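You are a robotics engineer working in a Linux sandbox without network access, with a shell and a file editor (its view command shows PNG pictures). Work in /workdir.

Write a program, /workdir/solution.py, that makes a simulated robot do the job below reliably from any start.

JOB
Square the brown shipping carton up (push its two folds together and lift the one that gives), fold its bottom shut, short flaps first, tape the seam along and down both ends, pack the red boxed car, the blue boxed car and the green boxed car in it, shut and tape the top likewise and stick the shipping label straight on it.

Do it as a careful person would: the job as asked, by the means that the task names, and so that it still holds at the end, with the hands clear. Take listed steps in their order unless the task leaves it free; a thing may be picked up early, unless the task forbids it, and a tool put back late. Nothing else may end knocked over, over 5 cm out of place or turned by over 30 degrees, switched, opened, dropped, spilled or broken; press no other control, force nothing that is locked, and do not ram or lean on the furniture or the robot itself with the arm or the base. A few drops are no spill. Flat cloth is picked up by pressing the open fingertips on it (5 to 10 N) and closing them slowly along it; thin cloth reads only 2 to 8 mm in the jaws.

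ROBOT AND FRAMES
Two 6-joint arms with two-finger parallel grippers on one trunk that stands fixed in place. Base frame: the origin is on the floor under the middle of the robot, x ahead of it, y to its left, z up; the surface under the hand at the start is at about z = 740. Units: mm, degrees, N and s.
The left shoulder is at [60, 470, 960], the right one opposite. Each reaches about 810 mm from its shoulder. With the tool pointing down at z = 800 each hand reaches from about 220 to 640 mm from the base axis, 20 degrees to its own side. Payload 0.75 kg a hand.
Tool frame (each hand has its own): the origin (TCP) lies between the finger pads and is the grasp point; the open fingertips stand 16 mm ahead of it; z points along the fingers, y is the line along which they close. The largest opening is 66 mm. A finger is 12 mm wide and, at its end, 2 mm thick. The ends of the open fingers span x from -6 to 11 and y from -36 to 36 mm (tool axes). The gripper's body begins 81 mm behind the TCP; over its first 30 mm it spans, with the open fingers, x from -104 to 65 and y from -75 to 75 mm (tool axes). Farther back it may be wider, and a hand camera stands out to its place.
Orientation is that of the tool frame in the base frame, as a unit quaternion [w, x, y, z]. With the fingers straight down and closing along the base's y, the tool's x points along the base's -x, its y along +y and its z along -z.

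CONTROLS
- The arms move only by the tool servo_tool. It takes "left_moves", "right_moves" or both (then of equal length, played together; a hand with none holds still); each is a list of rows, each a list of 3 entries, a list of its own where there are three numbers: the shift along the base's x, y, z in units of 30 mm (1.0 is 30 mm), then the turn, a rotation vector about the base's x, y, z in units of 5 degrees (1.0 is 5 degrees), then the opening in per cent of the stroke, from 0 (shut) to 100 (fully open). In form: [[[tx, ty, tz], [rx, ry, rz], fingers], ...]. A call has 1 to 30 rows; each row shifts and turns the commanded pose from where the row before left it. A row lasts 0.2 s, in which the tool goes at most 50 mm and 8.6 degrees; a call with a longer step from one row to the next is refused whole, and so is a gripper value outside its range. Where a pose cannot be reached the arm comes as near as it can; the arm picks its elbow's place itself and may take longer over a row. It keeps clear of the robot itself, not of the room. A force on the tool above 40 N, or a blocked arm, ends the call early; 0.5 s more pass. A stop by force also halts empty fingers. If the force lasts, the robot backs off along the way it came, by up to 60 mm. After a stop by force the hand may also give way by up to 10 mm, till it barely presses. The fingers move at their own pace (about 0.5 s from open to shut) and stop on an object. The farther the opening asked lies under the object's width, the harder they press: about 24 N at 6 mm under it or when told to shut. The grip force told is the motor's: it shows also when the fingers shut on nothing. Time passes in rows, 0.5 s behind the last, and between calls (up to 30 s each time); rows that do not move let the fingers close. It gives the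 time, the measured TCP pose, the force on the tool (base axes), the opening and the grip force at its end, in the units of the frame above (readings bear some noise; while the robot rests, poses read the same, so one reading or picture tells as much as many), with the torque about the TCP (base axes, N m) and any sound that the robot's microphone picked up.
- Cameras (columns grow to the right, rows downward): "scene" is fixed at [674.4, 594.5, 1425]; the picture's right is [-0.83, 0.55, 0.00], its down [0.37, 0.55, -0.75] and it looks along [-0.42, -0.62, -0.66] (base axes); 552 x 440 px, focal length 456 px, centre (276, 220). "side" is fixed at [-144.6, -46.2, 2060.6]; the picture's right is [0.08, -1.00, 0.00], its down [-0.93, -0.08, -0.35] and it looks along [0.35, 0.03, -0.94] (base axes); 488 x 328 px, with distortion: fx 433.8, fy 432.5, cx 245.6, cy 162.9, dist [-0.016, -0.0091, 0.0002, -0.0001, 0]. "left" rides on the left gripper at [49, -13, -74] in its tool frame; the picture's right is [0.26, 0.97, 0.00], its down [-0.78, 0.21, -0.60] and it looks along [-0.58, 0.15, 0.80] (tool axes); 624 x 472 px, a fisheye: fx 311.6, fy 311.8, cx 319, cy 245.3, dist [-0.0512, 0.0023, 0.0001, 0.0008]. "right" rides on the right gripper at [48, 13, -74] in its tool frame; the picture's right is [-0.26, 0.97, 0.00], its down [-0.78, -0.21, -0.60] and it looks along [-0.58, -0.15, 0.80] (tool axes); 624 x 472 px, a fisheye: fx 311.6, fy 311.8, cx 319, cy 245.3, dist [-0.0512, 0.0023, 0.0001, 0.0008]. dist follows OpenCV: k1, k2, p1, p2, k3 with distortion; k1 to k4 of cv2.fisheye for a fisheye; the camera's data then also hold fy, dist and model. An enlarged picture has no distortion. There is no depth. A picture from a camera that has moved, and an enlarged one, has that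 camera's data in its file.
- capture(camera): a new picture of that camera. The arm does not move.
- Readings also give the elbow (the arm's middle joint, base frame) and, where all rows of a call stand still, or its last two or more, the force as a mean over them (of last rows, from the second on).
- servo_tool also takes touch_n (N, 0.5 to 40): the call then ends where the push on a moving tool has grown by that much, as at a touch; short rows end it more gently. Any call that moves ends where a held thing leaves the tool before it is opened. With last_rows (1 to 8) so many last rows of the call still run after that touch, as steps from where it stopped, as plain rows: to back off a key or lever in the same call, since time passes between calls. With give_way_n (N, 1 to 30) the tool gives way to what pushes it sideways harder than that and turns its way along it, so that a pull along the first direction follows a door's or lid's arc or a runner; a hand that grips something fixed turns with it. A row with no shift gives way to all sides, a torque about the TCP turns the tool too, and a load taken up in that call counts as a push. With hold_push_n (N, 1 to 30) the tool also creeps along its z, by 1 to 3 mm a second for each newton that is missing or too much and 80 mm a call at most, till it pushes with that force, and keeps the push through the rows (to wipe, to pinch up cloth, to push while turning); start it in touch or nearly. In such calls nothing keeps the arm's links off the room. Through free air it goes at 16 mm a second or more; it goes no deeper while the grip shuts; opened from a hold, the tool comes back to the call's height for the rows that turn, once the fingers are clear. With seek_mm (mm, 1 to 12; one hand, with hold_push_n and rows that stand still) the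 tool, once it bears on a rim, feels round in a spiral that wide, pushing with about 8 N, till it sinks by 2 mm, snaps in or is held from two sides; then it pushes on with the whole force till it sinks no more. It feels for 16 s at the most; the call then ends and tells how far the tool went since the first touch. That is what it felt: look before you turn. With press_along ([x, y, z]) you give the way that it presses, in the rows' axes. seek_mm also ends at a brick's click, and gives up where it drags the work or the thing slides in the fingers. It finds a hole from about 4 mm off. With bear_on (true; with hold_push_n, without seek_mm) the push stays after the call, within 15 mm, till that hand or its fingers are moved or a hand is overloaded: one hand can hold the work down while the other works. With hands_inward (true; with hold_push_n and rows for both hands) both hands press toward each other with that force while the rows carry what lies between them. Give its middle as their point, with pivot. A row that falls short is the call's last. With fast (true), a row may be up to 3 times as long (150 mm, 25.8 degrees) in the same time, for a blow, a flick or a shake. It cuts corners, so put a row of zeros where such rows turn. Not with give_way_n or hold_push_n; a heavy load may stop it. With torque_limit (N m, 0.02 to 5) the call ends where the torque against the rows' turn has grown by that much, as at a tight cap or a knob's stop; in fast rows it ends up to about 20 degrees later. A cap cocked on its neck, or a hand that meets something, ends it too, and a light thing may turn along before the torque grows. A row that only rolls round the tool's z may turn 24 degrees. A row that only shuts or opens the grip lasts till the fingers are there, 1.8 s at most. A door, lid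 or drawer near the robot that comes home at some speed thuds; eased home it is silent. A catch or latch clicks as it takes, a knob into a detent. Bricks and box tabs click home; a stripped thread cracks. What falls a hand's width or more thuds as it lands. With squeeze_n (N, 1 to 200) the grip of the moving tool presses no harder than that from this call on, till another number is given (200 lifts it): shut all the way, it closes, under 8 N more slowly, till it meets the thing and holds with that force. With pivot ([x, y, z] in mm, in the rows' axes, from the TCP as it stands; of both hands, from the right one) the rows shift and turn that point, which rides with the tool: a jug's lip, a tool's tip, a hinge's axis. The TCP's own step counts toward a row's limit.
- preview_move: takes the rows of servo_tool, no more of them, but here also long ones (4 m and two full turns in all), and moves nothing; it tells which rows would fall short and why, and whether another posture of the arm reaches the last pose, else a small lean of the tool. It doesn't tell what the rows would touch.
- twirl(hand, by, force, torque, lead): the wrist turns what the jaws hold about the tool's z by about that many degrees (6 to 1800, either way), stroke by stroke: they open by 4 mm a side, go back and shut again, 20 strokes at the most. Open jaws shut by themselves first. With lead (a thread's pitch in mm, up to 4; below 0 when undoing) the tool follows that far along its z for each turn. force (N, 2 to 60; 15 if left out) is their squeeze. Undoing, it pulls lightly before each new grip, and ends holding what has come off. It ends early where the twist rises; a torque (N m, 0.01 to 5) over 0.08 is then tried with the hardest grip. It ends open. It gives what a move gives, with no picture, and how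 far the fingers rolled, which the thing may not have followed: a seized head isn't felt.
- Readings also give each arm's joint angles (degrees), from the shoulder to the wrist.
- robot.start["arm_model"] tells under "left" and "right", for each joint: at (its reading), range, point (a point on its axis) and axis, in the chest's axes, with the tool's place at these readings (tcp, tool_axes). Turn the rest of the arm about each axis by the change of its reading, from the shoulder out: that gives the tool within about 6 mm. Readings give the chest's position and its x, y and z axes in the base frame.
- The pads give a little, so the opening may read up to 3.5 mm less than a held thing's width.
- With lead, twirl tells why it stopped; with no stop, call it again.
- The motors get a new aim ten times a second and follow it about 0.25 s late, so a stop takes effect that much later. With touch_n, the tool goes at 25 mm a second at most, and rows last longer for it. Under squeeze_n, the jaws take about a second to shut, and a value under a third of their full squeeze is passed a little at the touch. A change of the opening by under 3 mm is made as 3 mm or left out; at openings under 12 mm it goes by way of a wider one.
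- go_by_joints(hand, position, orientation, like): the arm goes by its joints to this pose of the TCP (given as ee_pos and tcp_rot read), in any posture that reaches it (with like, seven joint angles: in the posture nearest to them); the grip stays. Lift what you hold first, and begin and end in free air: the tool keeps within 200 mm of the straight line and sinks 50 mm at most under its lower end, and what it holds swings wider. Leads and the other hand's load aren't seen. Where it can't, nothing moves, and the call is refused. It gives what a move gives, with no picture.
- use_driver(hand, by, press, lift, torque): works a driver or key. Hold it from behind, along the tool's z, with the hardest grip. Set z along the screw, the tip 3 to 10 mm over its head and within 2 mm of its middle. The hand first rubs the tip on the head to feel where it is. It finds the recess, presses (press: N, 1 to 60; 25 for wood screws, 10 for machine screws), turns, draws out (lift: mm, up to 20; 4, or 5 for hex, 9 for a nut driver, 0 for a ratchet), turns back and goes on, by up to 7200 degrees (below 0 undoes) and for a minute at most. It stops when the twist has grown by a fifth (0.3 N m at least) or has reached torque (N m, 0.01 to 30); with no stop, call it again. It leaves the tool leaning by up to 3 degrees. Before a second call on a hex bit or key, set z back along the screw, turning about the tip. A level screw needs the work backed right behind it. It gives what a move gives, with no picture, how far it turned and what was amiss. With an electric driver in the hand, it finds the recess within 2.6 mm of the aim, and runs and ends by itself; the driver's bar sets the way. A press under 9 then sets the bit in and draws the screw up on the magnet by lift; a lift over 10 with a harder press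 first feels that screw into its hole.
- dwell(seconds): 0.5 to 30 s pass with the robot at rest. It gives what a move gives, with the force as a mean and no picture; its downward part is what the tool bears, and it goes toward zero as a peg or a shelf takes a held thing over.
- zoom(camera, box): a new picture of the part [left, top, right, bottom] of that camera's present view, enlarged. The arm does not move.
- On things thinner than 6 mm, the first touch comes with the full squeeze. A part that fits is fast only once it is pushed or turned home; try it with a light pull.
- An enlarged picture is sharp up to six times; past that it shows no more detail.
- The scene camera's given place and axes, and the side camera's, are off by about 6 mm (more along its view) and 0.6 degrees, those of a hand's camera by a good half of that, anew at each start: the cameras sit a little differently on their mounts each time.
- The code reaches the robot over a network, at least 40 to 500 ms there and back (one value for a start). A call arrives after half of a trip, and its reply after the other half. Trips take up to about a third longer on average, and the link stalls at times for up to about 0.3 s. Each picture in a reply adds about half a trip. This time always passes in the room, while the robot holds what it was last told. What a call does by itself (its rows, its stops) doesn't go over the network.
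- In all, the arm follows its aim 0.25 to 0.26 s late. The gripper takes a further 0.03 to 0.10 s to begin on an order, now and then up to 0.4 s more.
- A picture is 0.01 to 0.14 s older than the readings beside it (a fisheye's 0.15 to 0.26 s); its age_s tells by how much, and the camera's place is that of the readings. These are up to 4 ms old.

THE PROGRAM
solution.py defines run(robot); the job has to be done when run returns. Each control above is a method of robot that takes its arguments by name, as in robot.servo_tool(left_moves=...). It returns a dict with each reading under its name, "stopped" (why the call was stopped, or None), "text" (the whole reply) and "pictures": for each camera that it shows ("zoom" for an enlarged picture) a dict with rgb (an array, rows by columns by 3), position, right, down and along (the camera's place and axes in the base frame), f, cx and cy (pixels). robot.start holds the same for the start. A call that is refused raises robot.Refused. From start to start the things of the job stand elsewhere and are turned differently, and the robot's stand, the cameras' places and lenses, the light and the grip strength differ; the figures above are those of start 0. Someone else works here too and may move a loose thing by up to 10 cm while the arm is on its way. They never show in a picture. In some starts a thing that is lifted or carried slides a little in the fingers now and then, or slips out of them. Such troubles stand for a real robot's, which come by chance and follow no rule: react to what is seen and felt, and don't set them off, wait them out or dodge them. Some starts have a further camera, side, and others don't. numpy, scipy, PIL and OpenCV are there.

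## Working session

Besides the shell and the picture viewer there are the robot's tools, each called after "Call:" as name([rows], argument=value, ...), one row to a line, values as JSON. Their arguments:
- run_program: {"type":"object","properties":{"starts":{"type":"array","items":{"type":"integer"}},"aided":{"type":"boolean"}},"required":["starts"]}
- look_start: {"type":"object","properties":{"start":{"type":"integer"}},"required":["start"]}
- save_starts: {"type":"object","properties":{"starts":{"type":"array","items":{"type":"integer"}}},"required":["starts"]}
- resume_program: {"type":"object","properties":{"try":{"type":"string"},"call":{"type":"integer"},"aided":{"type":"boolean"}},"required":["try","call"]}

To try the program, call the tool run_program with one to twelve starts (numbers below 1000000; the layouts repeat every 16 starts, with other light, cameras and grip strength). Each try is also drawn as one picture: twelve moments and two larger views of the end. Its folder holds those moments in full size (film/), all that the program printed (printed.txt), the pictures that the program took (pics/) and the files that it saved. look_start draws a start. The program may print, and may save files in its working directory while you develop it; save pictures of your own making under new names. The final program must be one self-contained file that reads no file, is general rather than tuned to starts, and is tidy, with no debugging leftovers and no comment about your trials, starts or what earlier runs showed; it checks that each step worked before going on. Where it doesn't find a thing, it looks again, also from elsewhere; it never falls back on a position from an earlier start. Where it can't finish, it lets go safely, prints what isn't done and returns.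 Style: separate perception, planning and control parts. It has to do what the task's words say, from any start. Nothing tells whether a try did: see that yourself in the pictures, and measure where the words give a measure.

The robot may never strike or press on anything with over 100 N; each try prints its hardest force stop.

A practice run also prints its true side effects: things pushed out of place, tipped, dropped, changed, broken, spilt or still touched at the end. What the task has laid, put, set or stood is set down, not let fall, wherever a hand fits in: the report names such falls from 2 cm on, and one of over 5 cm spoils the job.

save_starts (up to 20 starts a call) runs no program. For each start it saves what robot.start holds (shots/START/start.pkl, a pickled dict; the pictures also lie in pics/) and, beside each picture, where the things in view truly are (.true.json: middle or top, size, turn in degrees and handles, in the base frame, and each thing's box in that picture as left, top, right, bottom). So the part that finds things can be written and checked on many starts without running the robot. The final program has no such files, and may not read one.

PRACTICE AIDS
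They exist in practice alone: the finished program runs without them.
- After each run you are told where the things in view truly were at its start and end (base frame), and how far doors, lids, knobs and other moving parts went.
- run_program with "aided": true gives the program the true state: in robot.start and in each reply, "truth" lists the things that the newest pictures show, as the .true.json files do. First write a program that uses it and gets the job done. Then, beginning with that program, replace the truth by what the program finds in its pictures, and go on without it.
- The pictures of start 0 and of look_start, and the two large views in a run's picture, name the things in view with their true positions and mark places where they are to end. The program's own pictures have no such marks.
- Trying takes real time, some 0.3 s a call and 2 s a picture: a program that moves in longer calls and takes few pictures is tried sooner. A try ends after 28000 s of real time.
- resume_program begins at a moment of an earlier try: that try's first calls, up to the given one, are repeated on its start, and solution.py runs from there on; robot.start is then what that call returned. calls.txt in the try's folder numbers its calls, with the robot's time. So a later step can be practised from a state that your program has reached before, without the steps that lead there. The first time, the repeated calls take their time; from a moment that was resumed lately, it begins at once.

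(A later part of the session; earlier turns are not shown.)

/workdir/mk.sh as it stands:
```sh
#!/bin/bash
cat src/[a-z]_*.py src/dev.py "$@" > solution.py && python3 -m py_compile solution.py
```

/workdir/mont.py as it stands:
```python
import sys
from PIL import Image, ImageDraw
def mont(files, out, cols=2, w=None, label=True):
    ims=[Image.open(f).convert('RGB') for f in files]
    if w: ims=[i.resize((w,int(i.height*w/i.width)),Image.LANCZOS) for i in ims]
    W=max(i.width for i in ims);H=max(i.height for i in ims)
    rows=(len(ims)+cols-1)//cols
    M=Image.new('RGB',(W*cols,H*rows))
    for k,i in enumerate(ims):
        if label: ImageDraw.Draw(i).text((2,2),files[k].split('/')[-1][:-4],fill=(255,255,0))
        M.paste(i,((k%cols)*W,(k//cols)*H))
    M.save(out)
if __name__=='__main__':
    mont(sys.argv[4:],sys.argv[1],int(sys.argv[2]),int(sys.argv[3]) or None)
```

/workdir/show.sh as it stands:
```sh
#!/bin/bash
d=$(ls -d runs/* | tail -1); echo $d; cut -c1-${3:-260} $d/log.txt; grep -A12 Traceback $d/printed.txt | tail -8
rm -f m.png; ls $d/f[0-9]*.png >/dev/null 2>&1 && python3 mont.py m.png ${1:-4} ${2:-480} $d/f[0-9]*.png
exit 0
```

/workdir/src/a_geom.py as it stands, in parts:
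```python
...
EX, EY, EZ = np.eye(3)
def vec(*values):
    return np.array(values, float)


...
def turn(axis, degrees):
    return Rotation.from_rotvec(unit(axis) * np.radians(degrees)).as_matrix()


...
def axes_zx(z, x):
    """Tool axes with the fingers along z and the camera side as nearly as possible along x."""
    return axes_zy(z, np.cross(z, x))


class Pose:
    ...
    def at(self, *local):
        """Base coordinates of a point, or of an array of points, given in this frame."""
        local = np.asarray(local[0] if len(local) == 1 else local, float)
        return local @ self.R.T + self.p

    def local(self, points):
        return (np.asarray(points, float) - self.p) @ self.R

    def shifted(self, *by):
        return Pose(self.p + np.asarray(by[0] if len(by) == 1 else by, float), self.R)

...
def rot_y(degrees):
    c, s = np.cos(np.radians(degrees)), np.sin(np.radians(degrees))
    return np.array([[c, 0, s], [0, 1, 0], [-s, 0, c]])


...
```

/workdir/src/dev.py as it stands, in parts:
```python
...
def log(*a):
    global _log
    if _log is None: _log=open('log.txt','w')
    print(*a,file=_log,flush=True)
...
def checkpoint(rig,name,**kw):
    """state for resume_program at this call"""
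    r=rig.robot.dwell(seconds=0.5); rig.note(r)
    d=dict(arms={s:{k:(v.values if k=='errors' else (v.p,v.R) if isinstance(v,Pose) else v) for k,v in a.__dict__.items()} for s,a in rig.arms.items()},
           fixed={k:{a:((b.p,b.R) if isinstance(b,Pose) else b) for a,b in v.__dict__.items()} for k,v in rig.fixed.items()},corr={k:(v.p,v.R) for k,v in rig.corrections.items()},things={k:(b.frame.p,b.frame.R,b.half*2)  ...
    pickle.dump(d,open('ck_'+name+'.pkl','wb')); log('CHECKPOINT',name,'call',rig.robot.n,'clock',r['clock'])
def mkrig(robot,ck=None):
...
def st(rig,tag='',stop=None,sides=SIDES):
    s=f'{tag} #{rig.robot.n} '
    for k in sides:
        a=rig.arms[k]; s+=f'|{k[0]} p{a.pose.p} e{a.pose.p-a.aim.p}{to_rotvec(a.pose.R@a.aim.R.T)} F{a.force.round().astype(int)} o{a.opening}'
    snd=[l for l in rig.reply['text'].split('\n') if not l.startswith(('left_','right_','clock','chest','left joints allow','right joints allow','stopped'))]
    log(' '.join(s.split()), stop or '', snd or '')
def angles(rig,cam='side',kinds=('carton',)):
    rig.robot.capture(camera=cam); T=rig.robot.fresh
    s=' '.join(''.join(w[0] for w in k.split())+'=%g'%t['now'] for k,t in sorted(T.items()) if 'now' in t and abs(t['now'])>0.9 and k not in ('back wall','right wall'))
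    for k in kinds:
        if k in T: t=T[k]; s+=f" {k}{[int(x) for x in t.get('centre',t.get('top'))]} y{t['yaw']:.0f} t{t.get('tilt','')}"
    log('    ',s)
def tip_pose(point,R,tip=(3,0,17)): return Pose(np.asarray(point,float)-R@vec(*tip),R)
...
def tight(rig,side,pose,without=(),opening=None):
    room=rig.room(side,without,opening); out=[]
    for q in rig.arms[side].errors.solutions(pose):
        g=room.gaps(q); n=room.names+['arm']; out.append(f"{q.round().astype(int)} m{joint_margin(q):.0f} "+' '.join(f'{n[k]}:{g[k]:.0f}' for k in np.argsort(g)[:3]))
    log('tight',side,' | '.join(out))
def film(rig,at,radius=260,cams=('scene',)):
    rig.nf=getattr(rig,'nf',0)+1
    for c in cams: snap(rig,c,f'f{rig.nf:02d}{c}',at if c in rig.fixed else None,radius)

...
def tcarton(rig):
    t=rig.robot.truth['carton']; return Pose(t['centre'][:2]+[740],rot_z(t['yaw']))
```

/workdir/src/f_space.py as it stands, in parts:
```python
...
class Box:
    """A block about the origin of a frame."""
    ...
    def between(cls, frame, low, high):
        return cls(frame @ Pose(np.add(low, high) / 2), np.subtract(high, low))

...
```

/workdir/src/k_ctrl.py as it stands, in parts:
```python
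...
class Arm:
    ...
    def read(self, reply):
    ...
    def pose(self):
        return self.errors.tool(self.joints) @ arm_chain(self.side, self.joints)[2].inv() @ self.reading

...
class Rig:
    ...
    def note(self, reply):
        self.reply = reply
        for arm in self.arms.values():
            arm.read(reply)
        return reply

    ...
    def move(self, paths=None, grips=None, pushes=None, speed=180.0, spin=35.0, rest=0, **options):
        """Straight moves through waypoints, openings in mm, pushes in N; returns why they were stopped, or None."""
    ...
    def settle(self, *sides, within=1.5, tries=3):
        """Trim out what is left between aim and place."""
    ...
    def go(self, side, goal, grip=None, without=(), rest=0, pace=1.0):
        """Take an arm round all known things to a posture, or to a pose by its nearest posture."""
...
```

Call:
resume_program(try="023_start1", call=50, aided=true)

```text
start 1: the program ran to its end; ended at 143 s after 34 calls; force stops 0; side effects: ship carton back is still touched; picture: runs/024_start1/film.png
truly, at the start (base frame, mm): brown shipping carton middle [495.0, 66.0, 742.0], turned -103.0 degrees; red boxed car middle [405.0, 366.0, 761.0], turned -53.0 degrees; brown shipping carton inside top [449.0, 76.0, 816.0], turned -103.0 degrees; blue boxed car middle [659.0, 246.0, 761.0], turned -18.0 degrees; green boxed car middle [543.0, 375.0, 761.0], turned -80.0 degrees; shipping label middle [643.0, -376.0, 815.0], turned -59.0 degrees; brown shipping carton left bottom flap middle [417.0, 112.0, 748.0], turned to 0.0 degrees (shut 90.0, open 0.0); brown shipping carton back bottom flap middle [375.0, -56.0, 751.0], turned to 0.0 degrees (shut 90.0, open 0.0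); brown shipping carton front bottom flap middle [407.0, 86.0, 742.0], turned to 0.0 degrees (shut 90.0, open 0.0); brown shipping carton left wall middle [501.0, 93.0, 748.0], turned to 2.0 degrees (shut 90.0, open 0.0); brown shipping carton back wall middle [463.0, -75.0, 751.0], turned to 178.0 degrees (shut 90.0, open 0.0); brown shipping carton left top flap middle [585.0, 74.0, 748.0], turned to 0.0 degrees (shut 90.0, open 0.0); brown shipping carton front top flap middle [583.0, 46.0, 742.0], turned to 0.0 degrees (shut 90.0, open 0.0); brown shipping carton back top flap middle [551.0, -95.0, 751.0], turned to 0.0 degrees (shut 90.0, open 0.0)
truly, at the end (base frame, mm): brown shipping carton middle [495.0, 62.0, 742.0], turned -102.0 degrees; red boxed car middle [405.0, 366.0, 761.0], turned -53.0 degrees; brown shipping carton inside top [449.0, 72.0, 816.0], turned -102.0 degrees; blue boxed car middle [659.0, 246.0, 761.0], turned -18.0 degrees; green boxed car middle [543.0, 375.0, 761.0], turned -80.0 degrees; shipping label middle [643.0, -376.0, 815.0], turned -59.0 degrees; brown shipping carton back wall middle [466.0, -80.0, 751.0], turned to 178.0 degrees (shut 90.0, open 0.0); brown shipping carton front bottom flap middle [407.0, 81.0, 742.0], turned to 0.0 degrees (shut 90.0, open 0.0); brown shipping carton back bottom flap middle [378.0, -61.0, 759.0], turned to -12.9 degrees (shut 90.0, open 0.0); brown shipping carton back top flap middle [554.0, -98.0, 751.0], turned to 0.0 degrees (shut 90.0, open 0.0); brown shipping carton left wall middle [501.0, 89.0, 748.0], turned to 2.0 degrees (shut 90.0, open 0.0); brown shipping carton front top flap middle [583.0, 44.0, 742.0], turned to 0.1 degrees (shut 90.0, open 0.0); brown shipping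 carton left bottom flap middle [417.0, 107.0, 748.0], turned to 0.0 degrees (shut 90.0, open 0.0); brown shipping carton right bottom flap middle [376.0, -89.0, 744.0], turned to -0.0 degrees (shut 90.0, open 0.0); brown shipping carton left top flap middle [585.0, 71.0, 748.0], turned to 0.0 degrees (shut 90.0, open 0.0); red tape gun middle [402.0, -348.0, 769.0], turned -70.0 degrees
truly, parts that move: brown shipping carton left bottom flap turns from 90 (shut) to 0 (open) degrees: 0 at the start, 0 to 0 on the way, 0 at the end; brown shipping carton back bottom flap turns from 90 (shut) to 0 (open) degrees: 0 at the start, -30.7 to 0 on the way, -12.9 at the end; brown shipping carton front bottom flap turns from 90 (shut) to 0 (open) degrees: 0 at the start, 0 to 0 on the way, 0 at the end; brown shipping carton left wall turns from 90 (shut) to 0 (open) degrees: 2 at the start, 2 to 2 on the way, 2 at the end; brown shipping carton back wall turns from 90 (shut) to 0 (open) degrees: 178 at the start, 178 to 178 on the way, 178 at the end; brown shipping carton left top flap turns from 90 (shut) to 0 (open) degrees: 0 at the start, 0 to 0 on the way, 0 at the end; brown shipping carton front top flap turns from 90 (shut) to 0 (open) degrees: 0 at the start, 0 to 0.1 on the way, 0.1 at the end; brown shipping carton back top flap turns from 90 (shut) to 0 (open) degrees: 0 at the start, 0 to 0 on the way, 0 at the end
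```

```bash
cd /workdir && ./show.sh 5 380 200
```

```text
runs/024_start1
press #56 |r p[490.3 -15.3 773.7] e[ 0.7 -0.5 1.9][ 0.3 -0.3 -0. ] F[10 8 13] o66.0  
     lw=2 carton[494, 65, 742] y-102 t0
tight left [  71   43   98  -85   40 -141] m27 table:-3 robot:32 arm:47 | [ 71  43  98  95 -41  39] m27 table:-3 robot:32 arm:47
tight left [  66   43   89  -78   38 -155] m20 arm:6 table:27 robot:89 | [ 66  43  89 102 -39  25] m27 arm:6 table:27 robot:89
above #61 |l p[355.6 23.7 801.8] e[ 0.2 -0.2 -0.9][ 0. 0.1 -0.1] F[ 3 -12 -7] o66.0  
table #63 |l p[355.6 24. 779. ] e[0.3 0.1 1.3][-0.2 -0. 0. ] F[-1 -2 10] o64.8  
z0 1.3015451293747444
ready #65 |l p[355.5 24.4 784.2] e[0.2 0.5 0.2][-0.2 0.1 0.1] F[ 4 -11 -7] o66.0  
CHECKPOINT pre call 67 clock 126.6
in #68 |l p[366.9 17.8 783. ] e[-5.9 -2. -1. ][-0.1 0.3 -0.3] F[-6 10 4] o66.0  
     lw=2 carton[493, 65, 742] y-102 t0
arc12 #71 |l p[367.9 16.5 789.8] e[-9.1 -2.3 -7.4][ 0.6 0.7 -0.6] F[ -4 -1 -11] o66.0  
     bbf=-6.8 lw=2 carton[493, 65, 742] y-102 t0
arc30 #73 |l p[370.1 13.9 797.2] e[-17.7 -2.4 -15.1][ 1.4 1.1 -1.4] F[ -7 4 -11] o66.0  
     bbf=-12.6 lw=2 carton[494, 64, 742] y-102 t0
arc50 #75 |l p[384. 7.8 815.2] e[-15.7 -5.7 -11.6][ 0.7 1. -1.4] F[ -6 2 -11] o66.0  
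     bbf=-30.4 lw=2 carton[495, 62, 742] y-102 t0
off #79 |l p[354.3 23.6 797.5] e[-0. -0.5 -0.3][-0.2 -0.1 -0.1] F[ 5 -11 -7] o66.0  
     bbf=-12.9 lw=2 carton[495, 62, 742] y-102 t0
     bbf=-12.9 lw=2 carton[495, 62, 742] y-102 t0
CHECKPOINT raised call 84 clock 143.0
```

View /workdir/m.png

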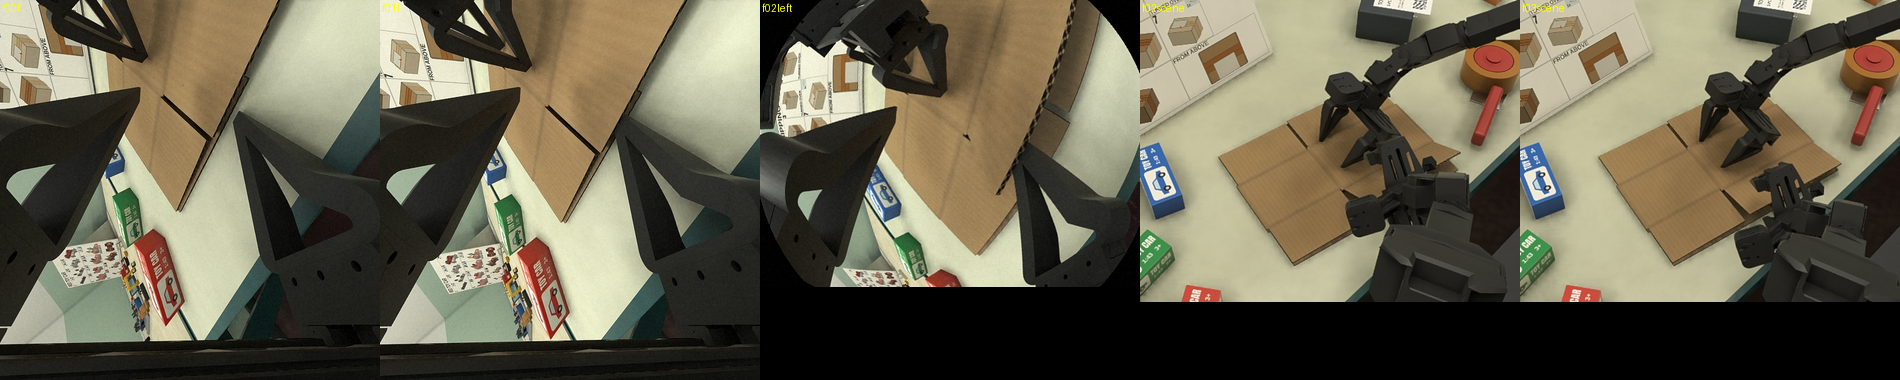

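```bash
cd /workdir && cat > exp/e11.py <<'E'
def run(robot):
    rig=mkrig(robot,'024_start1/ck_raised'); C=tcarton(rig); u,v=C.x,C.y; z0=rig.kw['z0']
    RD=axes_zx(turn(v,40)@-EZ,u); tp=lambda p,R: tip_pose(p,R,(9,0,17))
    rig.move({'right':tp(C.at(75,15,30),RD)},pushes={'right':0*EZ},speed=60)
    rig.move({'right':[tp(C.at(80,45,30),RD),tp(C.at(80,45,13),RD)]},speed=60)
    rig.move(pushes={'right':-20*EZ},rest=1)
    RL=axes_zx(turn(u,50)@-EZ,u); sy=-np.sign(RL[2,1]); tip=(3,35*sy,17)
    L=lambda vv,z,uu=75: tip_pose(C.at(uu,vv,z),RL,tip)
    A=lambda a,r=60: L(-53-r*np.cos(np.radians(a)),7+r*np.sin(np.radians(a)))
    s=rig.move({'left':[L(-135,8),L(-113,8)]},speed=40,rest=1); st(rig,'under',s,['left']); angles(rig)
    for a in (20,40,60,70):
        s=rig.move({'left':[A(a-10),A(a)]},speed=40,rest=1); st(rig,f'arc{a}',s,['left']); angles(rig)
    film(rig,C.at(70,0,40),cams=('left','scene'))
    s=rig.move({'left':[A(50),A(20,55)]},speed=60,rest=1); st(rig,'off',s,['left']); angles(rig); C=tcarton(rig)
    s=rig.move({'left':[L(-72,12),L(-72,z0+3.5)]},speed=40,rest=1); st(rig,'in',s,['left']); angles(rig)
    s=rig.move(pushes={'left':-22*EZ},rest=1); st(rig,'pin',s,['left']); angles(rig)
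    film(rig,C.at(70,0,40),cams=('left','scene'))
    s=rig.move({'right':rig.right.aim.shifted(0,0,50)},pushes={'right':0*EZ})
    angles(rig); C=tcarton(rig); u,v=C.x,C.y
    RR=axes_zx(turn(v,48)@-EZ,v); sr=-np.sign(RR[2,1]); tr=(3,35*sr,17)
    R=lambda uu,z: tip_pose(C.at(uu,-20,z),RR,tr)
    tight(rig,'right',R(252,0))
    rig.go('right',R(252,25),rest=1); rig.settle('right')
    s=rig.move({'right':R(252,0)},speed=40); s=rig.move(pushes={'right':-5*EZ},rest=1)
    z1=C.local(rig.right.pose.at(tr))[2]; log('z1',z1)
    checkpoint(rig,'pinned',C=(C.p,C.R),z1=z1)
    s=rig.move({'right':R(239,z1+.5)},pushes={'right':0*EZ},speed=20,rest=1); st(rig,'in',s); angles(rig)
    for a in (8,16,30,45):
        p=vec(100,0,3.7)+rot_y(-a+2)@vec(137,0,-2)
        s=rig.move({'right':R(p[0],p[2])},speed=30,rest=1); st(rig,f'up{a}',s,['right']); angles(rig)
    film(rig,C.at(70,0,40),cams=('right','scene'))
    s=rig.move({'right':rig.right.aim.shifted(u*60-EZ*10)},speed=50,rest=1); angles(rig); rig.robot.dwell(seconds=3); angles(rig); film(rig,C.at(70,0,40))
    checkpoint(rig,'open',C=(C.p,C.R))
E
./mk.sh exp/e11.py
```

```text
(no output)
```

Call:
resume_program(try="024_start1", call=84, aided=true)

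```text
start 1: the program ran to its end; ended at 196 s after 51 calls; force stops 1, the hardest at 40 N; side effects: ship carton right is still touched; ship carton front bottom is still touched; picture: runs/025_start1/film.png
truly, at the start (base frame, mm): brown shipping carton middle [495.0, 66.0, 742.0], turned -103.0 degrees; red boxed car middle [405.0, 366.0, 761.0], turned -53.0 degrees; brown shipping carton inside top [449.0, 76.0, 816.0], turned -103.0 degrees; blue boxed car middle [659.0, 246.0, 761.0], turned -18.0 degrees; green boxed car middle [543.0, 375.0, 761.0], turned -80.0 degrees; shipping label middle [643.0, -376.0, 815.0], turned -59.0 degrees; brown shipping carton left bottom flap middle [417.0, 112.0, 748.0], turned to 0.0 degrees (shut 90.0, open 0.0); brown shipping carton back bottom flap middle [375.0, -56.0, 751.0], turned to 0.0 degrees (shut 90.0, open 0.0); brown shipping carton front bottom flap middle [407.0, 86.0, 742.0], turned to 0.0 degrees (shut 90.0, open 0.0); brown shipping carton left wall middle [501.0, 93.0, 748.0], turned to 2.0 degrees (shut 90.0, open 0.0); brown shipping carton back wall middle [463.0, -75.0, 751.0], turned to 178.0 degrees (shut 90.0, open 0.0); brown shipping carton left top flap middle [585.0, 74.0, 748.0], turned to 0.0 degrees (shut 90.0, open 0.0); brown shipping carton front top flap middle [583.0, 46.0, 742.0], turned to 0.0 degrees (shut 90.0, open 0.0); brown shipping carton back top flap middle [551.0, -95.0, 751.0], turned to 0.0 degrees (shut 90.0, open 0.0)
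truly, at the end (base frame, mm): brown shipping carton middle [496.0, 63.0, 744.0], turned -99.0 degrees; red boxed car middle [405.0, 366.0, 761.0], turned -53.0 degrees; brown shipping carton inside top [449.0, 73.0, 818.0], turned -99.0 degrees; blue boxed car middle [659.0, 246.0, 761.0], turned -18.0 degrees; green boxed car middle [543.0, 375.0, 761.0], turned -80.0 degrees; shipping label middle [643.0, -376.0, 815.0], turned -59.0 degrees; brown shipping carton back bottom flap middle [389.0, -57.0, 812.0], turned to -26.6 degrees (shut 90.0, open 0.0); brown shipping carton right wall middle [469.0, -104.0, 771.0], turned to 18.0 degrees (shut 90.0, open 0.0); brown shipping carton front bottom flap middle [407.0, 78.0, 744.0], turned to -0.0 degrees (shut 90.0, open 0.0); brown shipping carton back wall middle [474.0, -72.0, 796.0], turned to 162.0 degrees (shut 90.0, open 0.0); brown shipping carton right bottom flap middle [383.0, -90.0, 770.0], turned to 0.0 degrees (shut 90.0, open 0.0); brown shipping carton left bottom flap middle [416.0, 109.0, 770.0], turned to 0.0 degrees (shut 90.0, open 0.0); brown shipping carton left wall middle [501.0, 95.0, 770.0], turned to 18.0 degrees (shut 90.0, open 0.0); brown shipping carton right top flap middle [554.0, -117.0, 770.0], turned to -0.1 degrees (shut 90.0, open 0.0); brown shipping carton back top flap middle [563.0, -86.0, 796.0], turned to 0.5 degrees (shut 90.0, open 0.0); brown shipping carton front top flap middle [585.0, 49.0, 745.0], turned to 0.8 degrees (shut 90.0, open 0.0)
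truly, parts that move: brown shipping carton left bottom flap turns from 90 (shut) to 0 (open) degrees: 0 at the start, 0 to 0 on the way, 0 at the end; brown shipping carton back bottom flap turns from 90 (shut) to 0 (open) degrees: 0 at the start, -57.3 to 0 on the way, -26.6 at the end; brown shipping carton front bottom flap turns from 90 (shut) to 0 (open) degrees: 0 at the start, 0 to 0.1 on the way, -0 at the end; brown shipping carton left wall turns from 90 (shut) to 0 (open) degrees: 2 at the start, 2 to 18.2 on the way, 18 at the end; brown shipping carton back wall turns from 90 (shut) to 0 (open) degrees: 178 at the start, 161.8 to 178 on the way, 162 at the end; brown shipping carton left top flap turns from 90 (shut) to 0 (open) degrees: 0 at the start, -0.5 to 0 on the way, -0.5 at the end; brown shipping carton front top flap turns from 90 (shut) to 0 (open) degrees: 0 at the start, 0 to 0.9 on the way, 0.8 at the end; brown shipping carton back top flap turns from 90 (shut) to 0 (open) degrees: 0 at the start, -0.3 to 0.6 on the way, 0.5 at the end
```

```bash
cd /workdir && ./show.sh 4 400 200
```

```text
runs/025_start1
under #88 |l p[378.5 14.4 786.5] e[-0.3 1.3 0.8][-0.3 -0.2 0. ] F[-4 10 5] o66.0  
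     bbf=-12.9 lw=2
arc20 #90 |l p[379.7 13.5 801.1] e[-2.6 1.2 -4.1][ 0.4 0.5 -0.1] F[ 0 0 -9] o66.0  
     bbf=-19.3 lw=2
arc40 #92 |l p[384.4 10.7 812.8] e[ -8.1 0.5 -10.5][ 0.9 0.8 -0.3] F[ -3 3 -11] o66.0  
     bbf=-28.8 lw=2
arc60 #94 |l p[395.5 4.8 824.6] e[-12.6 -2. -12.1][ 0.9 0.9 -0.7] F[-7 4 -9] o66.0  
     bbf=-42.7 lw=2
arc70 #96 |l p[405.7 1.9 833.5] e[-11.7 -3. -7.6][ 0.9 0.8 -0.7] F[-11 15 2] o66.0  
     bbf=-57.2 lw=2
off #100 |l p[384.8 10.2 806. ] e[-2.1 -1.2 2.5][-0.4 -0. 0.1] F[ 2 -1 3] o66.0  
     bbf=-27.7 lw=2 carton[492, 59, 742] y-101 t0
in #102 |l p[416.5 0.5 783.2] e[-0.4 0.4 0.7][0. 0.3 0.1] F[-5 10 7] o66.0  
     bbf=-27.8 lw=2 carton[492, 59, 742] y-101 t0
pin #104 |l p[416.6 -0.1 780.9] e[-0.3 -0.2 -1.6][-0.8 0.4 0.2] F[ 5 -7 15] o63.9  
     bbf=-27.8 lw=2 carton[492, 59, 742] y-101 t0
     bbf=-27.8 lw=2 carton[492, 59, 742] y-101 t0
tight right [ 26  35 116  91  34 126] m35 red tape gun:-33 table:1 arm:109 | [ 26  35 116 -89 -40 -54] m35 red tape gun:-33 table:1 arm:109
z1 1.3112628441897414
CHECKPOINT pinned call 117 clock 178.7
in #118 |l p[416.1 0.1 780.7] e[-0.8 0. -1.8][-0.5 0.4 -0.2] F[ 2 -3 17] o63.6|r p[ 430.4 -167.1 779.3] e[ 4.5 -6.4 0.1][-0.1 0.4 -1.2] F[-10 -12 16] o65.7  
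     bbf=-27.8 lw=2 carton[492, 59, 742] y-101 t0
up8 #120 |r p[ 428.7 -163.8 787.4] e[ 2.4 -5.7 -6. ][-0.8 0.1 -0.4] F[ 2 -2 -9] o66.0  
     bbf=-27.7 lw=5.6 carton[492, 59, 742] y-101 t0
up16 #122 |r p[ 429.2 -161.2 804.7] e[ 2.3 -6.1 -7.5][-0.6 0.3 -0.5] F[ 2 -2 -10] o66.0  
     bbf=-27.7 lw=12.6 carton[492, 59, 742] y-101 t0
up30 #124 |r p[ 430.2 -158.1 820.4] e[ 1. -14.3 -23.3][-2.3 1.4 -0.9] F[ 4 -3 -23] o66.0  
     bbf=-27.2 lw=18 carton[492, 59, 742] y-101 t0
up45 #126 |r p[ 440.3 -154.1 829.2] e[ 7.3 -30.2 -43.9][-3.8 2.6 -2. ] F[ 13 -4 -35] o66.0  
     bbf=-26.5 lw=18.2 carton[495, 62, 745] y-99 t2
     bbf=-26.6 lw=18.2 carton[495, 63, 744] y-99 t1
     bbf=-26.6 lw=18.1 carton[495, 63, 744] y-99 t1
CHECKPOINT open call 135 clock 195.7
```

View /workdir/m.png

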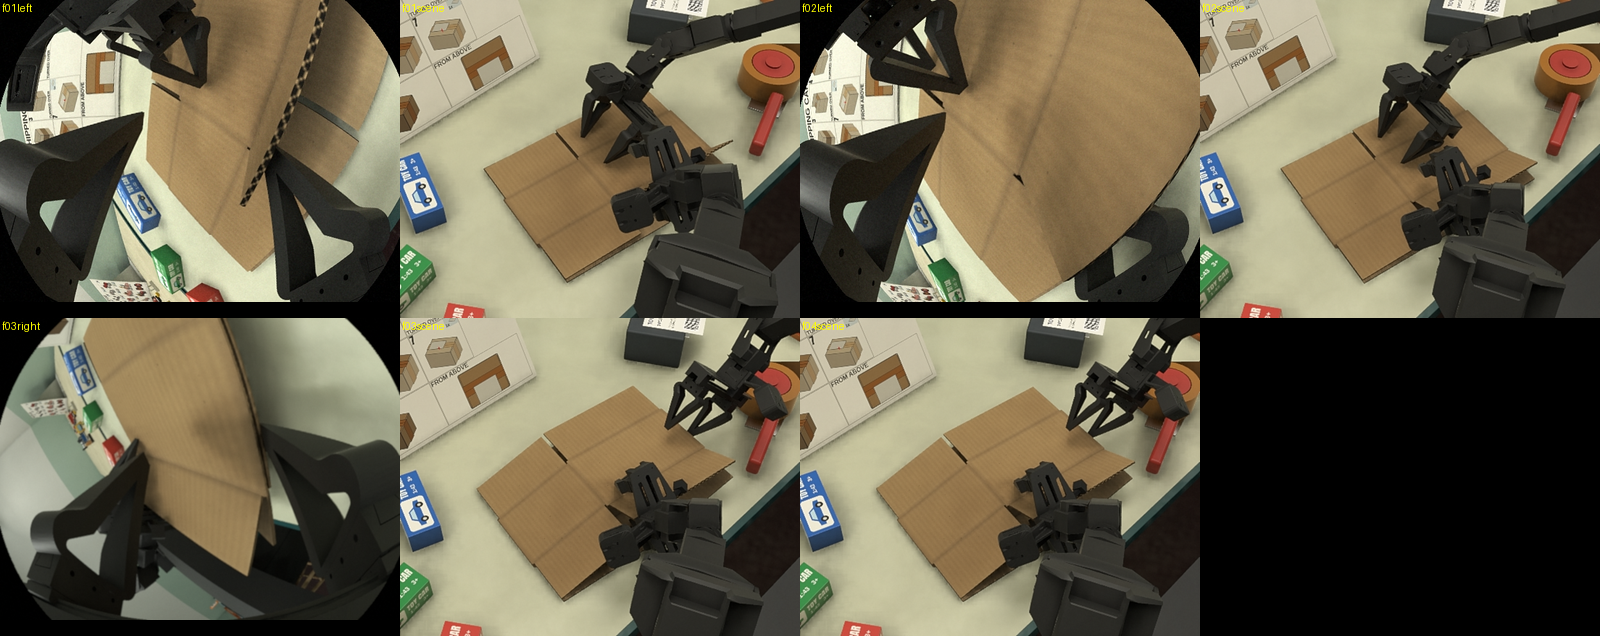

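```bash
cd /workdir && python3 - <<'E'
d=open('src/dev.py').read()
d=d.replace("rig.robot.capture(camera=cam); T=rig.robot.fresh","rig.robot.capture(camera=cam); T=dict(rig.robot.fresh)\n    if 'carton' not in T or not any(k in T for k in ('left wall','right wall')): rig.robot.capture(camera='scene'); T.update(rig.robot.fresh)\n    if 'left wall' not in T and 'right wall' in T: T['left wall']=T['right wall']")
open('src/dev.py','w').write(d)
E
cat > exp/e12.py <<'E'
def run(robot):
    rig=mkrig(robot,'024_start1/ck_raised'); C=tcarton(rig); u,v=C.x,C.y; z0=rig.kw['z0']
    RD=axes_zx(turn(v,40)@-EZ,u); tp=lambda p,R: tip_pose(p,R,(9,0,17))
    rig.move({'right':tp(C.at(75,15,30),RD)},pushes={'right':0*EZ},speed=60)
    rig.move({'right':[tp(C.at(80,45,30),RD),tp(C.at(80,45,13),RD)]},speed=60)
    rig.move(pushes={'right':-20*EZ},rest=1)
    RL=axes_zx(turn(u,50)@-EZ,u); sy=-np.sign(RL[2,1]); tip=(3,35*sy,17)
    L=lambda vv,z,uu=75: tip_pose(C.at(uu,vv,z),RL,tip)
    A=lambda a,r=60: L(-53-r*np.cos(np.radians(a)),7+r*np.sin(np.radians(a)))
    s=rig.move({'left':[L(-135,8),L(-113,8)]+[A(a) for a in range(10,71,10)]},speed=50,rest=1); st(rig,'arc',s,['left']); angles(rig)
    rig.note(rig.robot.dwell(seconds=20)); st(rig,'held',s,['left']); angles(rig)
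    s=rig.move({'left':[A(50),A(20,55),L(-135,20)]},speed=60,rest=1); angles(rig); C=tcarton(rig)
    RP=axes_zx(turn(u,45)@-EZ,-v); P=lambda vv,z: tp(C.at(75,vv,z),RP)
    rig.things['carton']=Box.between(C,(-100,-126,0),(245,126,55))
    rig.go('left',P(-150,20),grip=30); rig.settle('left'); del rig.things['carton']
    s=rig.move({'left':[P(-140,10),P(-104,10),P(-104,4)]},speed=40,rest=1); st(rig,'in',s,['left']); angles(rig)
    s=rig.move(pushes={'left':-24*EZ},rest=1); st(rig,'pin',s,['left'])
    s=rig.move({'right':rig.right.aim.shifted(0,0,50)},pushes={'right':0*EZ})
    angles(rig); C=tcarton(rig); u,v=C.x,C.y
    RR=axes_zx(turn(v,48)@-EZ,v); sr=-np.sign(RR[2,1]); tr=(3,35*sr,17)
    R=lambda uu,z: tip_pose(C.at(uu,-20,z),RR,tr)
    rig.go('right',R(252,25),rest=1); rig.settle('right')
    s=rig.move({'right':R(252,2)},speed=40)
    checkpoint(rig,'pinned',C=(C.p,C.R))
    s=rig.move({'right':R(240,1.8)},speed=20,rest=1); st(rig,'in',s); angles(rig)
    def W(a): p=vec(100,0,3.7)+rot_y(-a+2)@vec(139,0,-2); return R(p[0],p[2])
    for a in (10,20,30,40,50):
        s=rig.move({'right':W(a)},speed=40,rest=1); st(rig,f'up{a}',s,['right']); angles(rig)
        if s: break
    film(rig,C.at(70,0,40),cams=('left','right','scene'))
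    s=rig.move({'right':[W(30),W(15),W(15).shifted(u*40)]},speed=60,rest=1); angles(rig); rig.robot.dwell(seconds=3); angles(rig); film(rig,C.at(70,0,40))
    checkpoint(rig,'open',C=(C.p,C.R))
E
./mk.sh exp/e12.py
```

```text
(no output)
```

Call:
resume_program(try="024_start1", call=84, aided=true)

```text
start 1: the program ran to its end; ended at 223 s after 57 calls; force stops 0; side effects: ship carton front bottom is still touched; picture: runs/026_start1/film.png
truly, at the start (base frame, mm): brown shipping carton middle [495.0, 66.0, 742.0], turned -103.0 degrees; red boxed car middle [405.0, 366.0, 761.0], turned -53.0 degrees; brown shipping carton inside top [449.0, 76.0, 816.0], turned -103.0 degrees; blue boxed car middle [659.0, 246.0, 761.0], turned -18.0 degrees; green boxed car middle [543.0, 375.0, 761.0], turned -80.0 degrees; shipping label middle [643.0, -376.0, 815.0], turned -59.0 degrees; brown shipping carton left bottom flap middle [417.0, 112.0, 748.0], turned to 0.0 degrees (shut 90.0, open 0.0); brown shipping carton back bottom flap middle [375.0, -56.0, 751.0], turned to 0.0 degrees (shut 90.0, open 0.0); brown shipping carton front bottom flap middle [407.0, 86.0, 742.0], turned to 0.0 degrees (shut 90.0, open 0.0); brown shipping carton left wall middle [501.0, 93.0, 748.0], turned to 2.0 degrees (shut 90.0, open 0.0); brown shipping carton back wall middle [463.0, -75.0, 751.0], turned to 178.0 degrees (shut 90.0, open 0.0); brown shipping carton left top flap middle [585.0, 74.0, 748.0], turned to 0.0 degrees (shut 90.0, open 0.0); brown shipping carton front top flap middle [583.0, 46.0, 742.0], turned to 0.0 degrees (shut 90.0, open 0.0); brown shipping carton back top flap middle [551.0, -95.0, 751.0], turned to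 0.0 degrees (shut 90.0, open 0.0)
truly, at the end (base frame, mm): brown shipping carton middle [489.0, 65.0, 742.0], turned -97.0 degrees; red boxed car middle [405.0, 366.0, 761.0], turned -53.0 degrees; brown shipping carton inside top [442.0, 71.0, 816.0], turned -97.0 degrees; blue boxed car middle [659.0, 246.0, 761.0], turned -18.0 degrees; green boxed car middle [543.0, 375.0, 761.0], turned -80.0 degrees; shipping label middle [643.0, -376.0, 815.0], turned -59.0 degrees; brown shipping carton front bottom flap middle [400.0, 76.0, 742.0], turned to -0.1 degrees (shut 90.0, open 0.0); brown shipping carton back bottom flap middle [388.0, -69.0, 771.0], turned to -32.9 degrees (shut 90.0, open 0.0); brown shipping carton left bottom flap middle [407.0, 103.0, 748.0], turned to 0.5 degrees (shut 90.0, open 0.0); brown shipping carton right bottom flap middle [383.0, -96.0, 744.0], turned to 0.1 degrees (shut 90.0, open 0.0); brown shipping carton right wall middle [469.0, -106.0, 744.0], turned to 2.0 degrees (shut 90.0, open 0.0); brown shipping carton back wall middle [472.0, -79.0, 751.0], turned to 178.0 degrees (shut 90.0, open 0.0); brown shipping carton left wall middle [492.0, 93.0, 748.0], turned to 2.0 degrees (shut 90.0, open 0.0); brown shipping carton right top flap middle [554.0, -116.0, 744.0], turned to -0.0 degrees (shut 90.0, open 0.0); brown shipping carton back top flap middle [561.0, -89.0, 750.0], turned to 0.4 degrees (shut 90.0, open 0.0); red tape gun middle [402.0, -348.0, 769.0], turned -70.0 degrees
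truly, parts that move: brown shipping carton left bottom flap turns from 90 (shut) to 0 (open) degrees: 0 at the start, 0 to 0.5 on the way, 0.5 at the end; brown shipping carton back bottom flap turns from 90 (shut) to 0 (open) degrees: 0 at the start, -59.2 to 0 on the way, -32.9 at the end; brown shipping carton front bottom flap turns from 90 (shut) to 0 (open) degrees: 0 at the start, -0.2 to 0 on the way, -0.1 at the end; brown shipping carton left wall turns from 90 (shut) to 0 (open) degrees: 2 at the start, 2 to 2 on the way, 2 at the end; brown shipping carton back wall turns from 90 (shut) to 0 (open) degrees: 178 at the start, 178 to 178 on the way, 178 at the end; brown shipping carton left top flap turns from 90 (shut) to 0 (open) degrees: 0 at the start, -0.4 to 0 on the way, -0.4 at the end; brown shipping carton front top flap turns from 90 (shut) to 0 (open) degrees: 0 at the start, 0 to 0.8 on the way, 0.7 at the end; brown shipping carton back top flap turns from 90 (shut) to 0 (open) degrees: 0 at the start, -0.2 to 0.5 on the way, 0.4 at the end
```

```bash
cd /workdir && ./show.sh 4 400 200
```

```text
runs/026_start1
arc #88 |l p[406.3 2.7 832.6] e[-11.1 -2.2 -8.5][ 0.7 0.6 -0.6] F[-11 14 2] o66.0  
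     bbf=-56.9 lw=2
held #91 |l p[408.2 1. 833.5] e[-9.2 -3.9 -7.6][ 0.7 0.6 -0.8] F[-7 8 0] o66.0  
     bbf=-59.2 lw=2
     bbf=-32.9 lw=2
in #101 |l p[370.8 12.6 764. ] e[-1.4 1.2 1.6][ 0. -0.1 -0.1] F[-4 9 5] o30.0  
     bbf=-33.3 lw=2
pin #104 |l p[370.9 12.3 763. ] e[-1.3 0.9 0.6][-0.1 0.1 -0.3] F[ 0 -6 22] o30.0  
     bbf=-33.2 lw=2
CHECKPOINT pinned call 114 clock 200.5
in #115 |l p[369.2 12.6 764.2] e[-3. 1.2 1.8][ 0.7 -0.1 -1. ] F[-4 2 26] o30.6|r p[ 433.9 -165.7 785.5] e[ 9.1 -8.3 6.4][ 0.9 -0.3 -2.1] F[ -9 -14 18] o65.1  
     bbf=-32.9 lw=2
up10 #118 |r p[ 423.5 -154.7 794.5] e[-1.8 0.7 -3.9][-0.2 0.5 -0.1] F[ 3 1 -8] o66.0  
     bbf=-32.9 lw=2
up20 #121 |r p[ 424.7 -150.3 817.7] e[-1.6 0.1 -4.5][ 0.1 0.6 -0.5] F[ 0 0 -8] o66.0  
     bbf=-32.9 lw=2
up30 #124 |r p[ 428.1 -140.8 841.2] e[-0.1 0.7 -3.4][-0. 0.3 -0.4] F[ 1 -1 -7] o66.0  
     bbf=-32.9 lw=2
up40 #127 |r p[ 430.7 -127.5 861.7] e[-0.2 1.3 -3.4][-0.1 0.5 -0.3] F[ 2 0 -6] o66.0  
     bbf=-32.9 lw=2
up50 #130 |r p[ 433.4 -111.6 879.3] e[-0.9 1.3 -3.7][ 0.2 0.5 -0.3] F[ 2 0 -7] o66.0  
     bbf=-32.9 lw=2
     bbf=-32.9 lw=2 carton[489, 65, 742] y-97 t0
     bbf=-32.9 lw=2 carton[489, 65, 742] y-97 t0
CHECKPOINT open call 141 clock 222.8
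```

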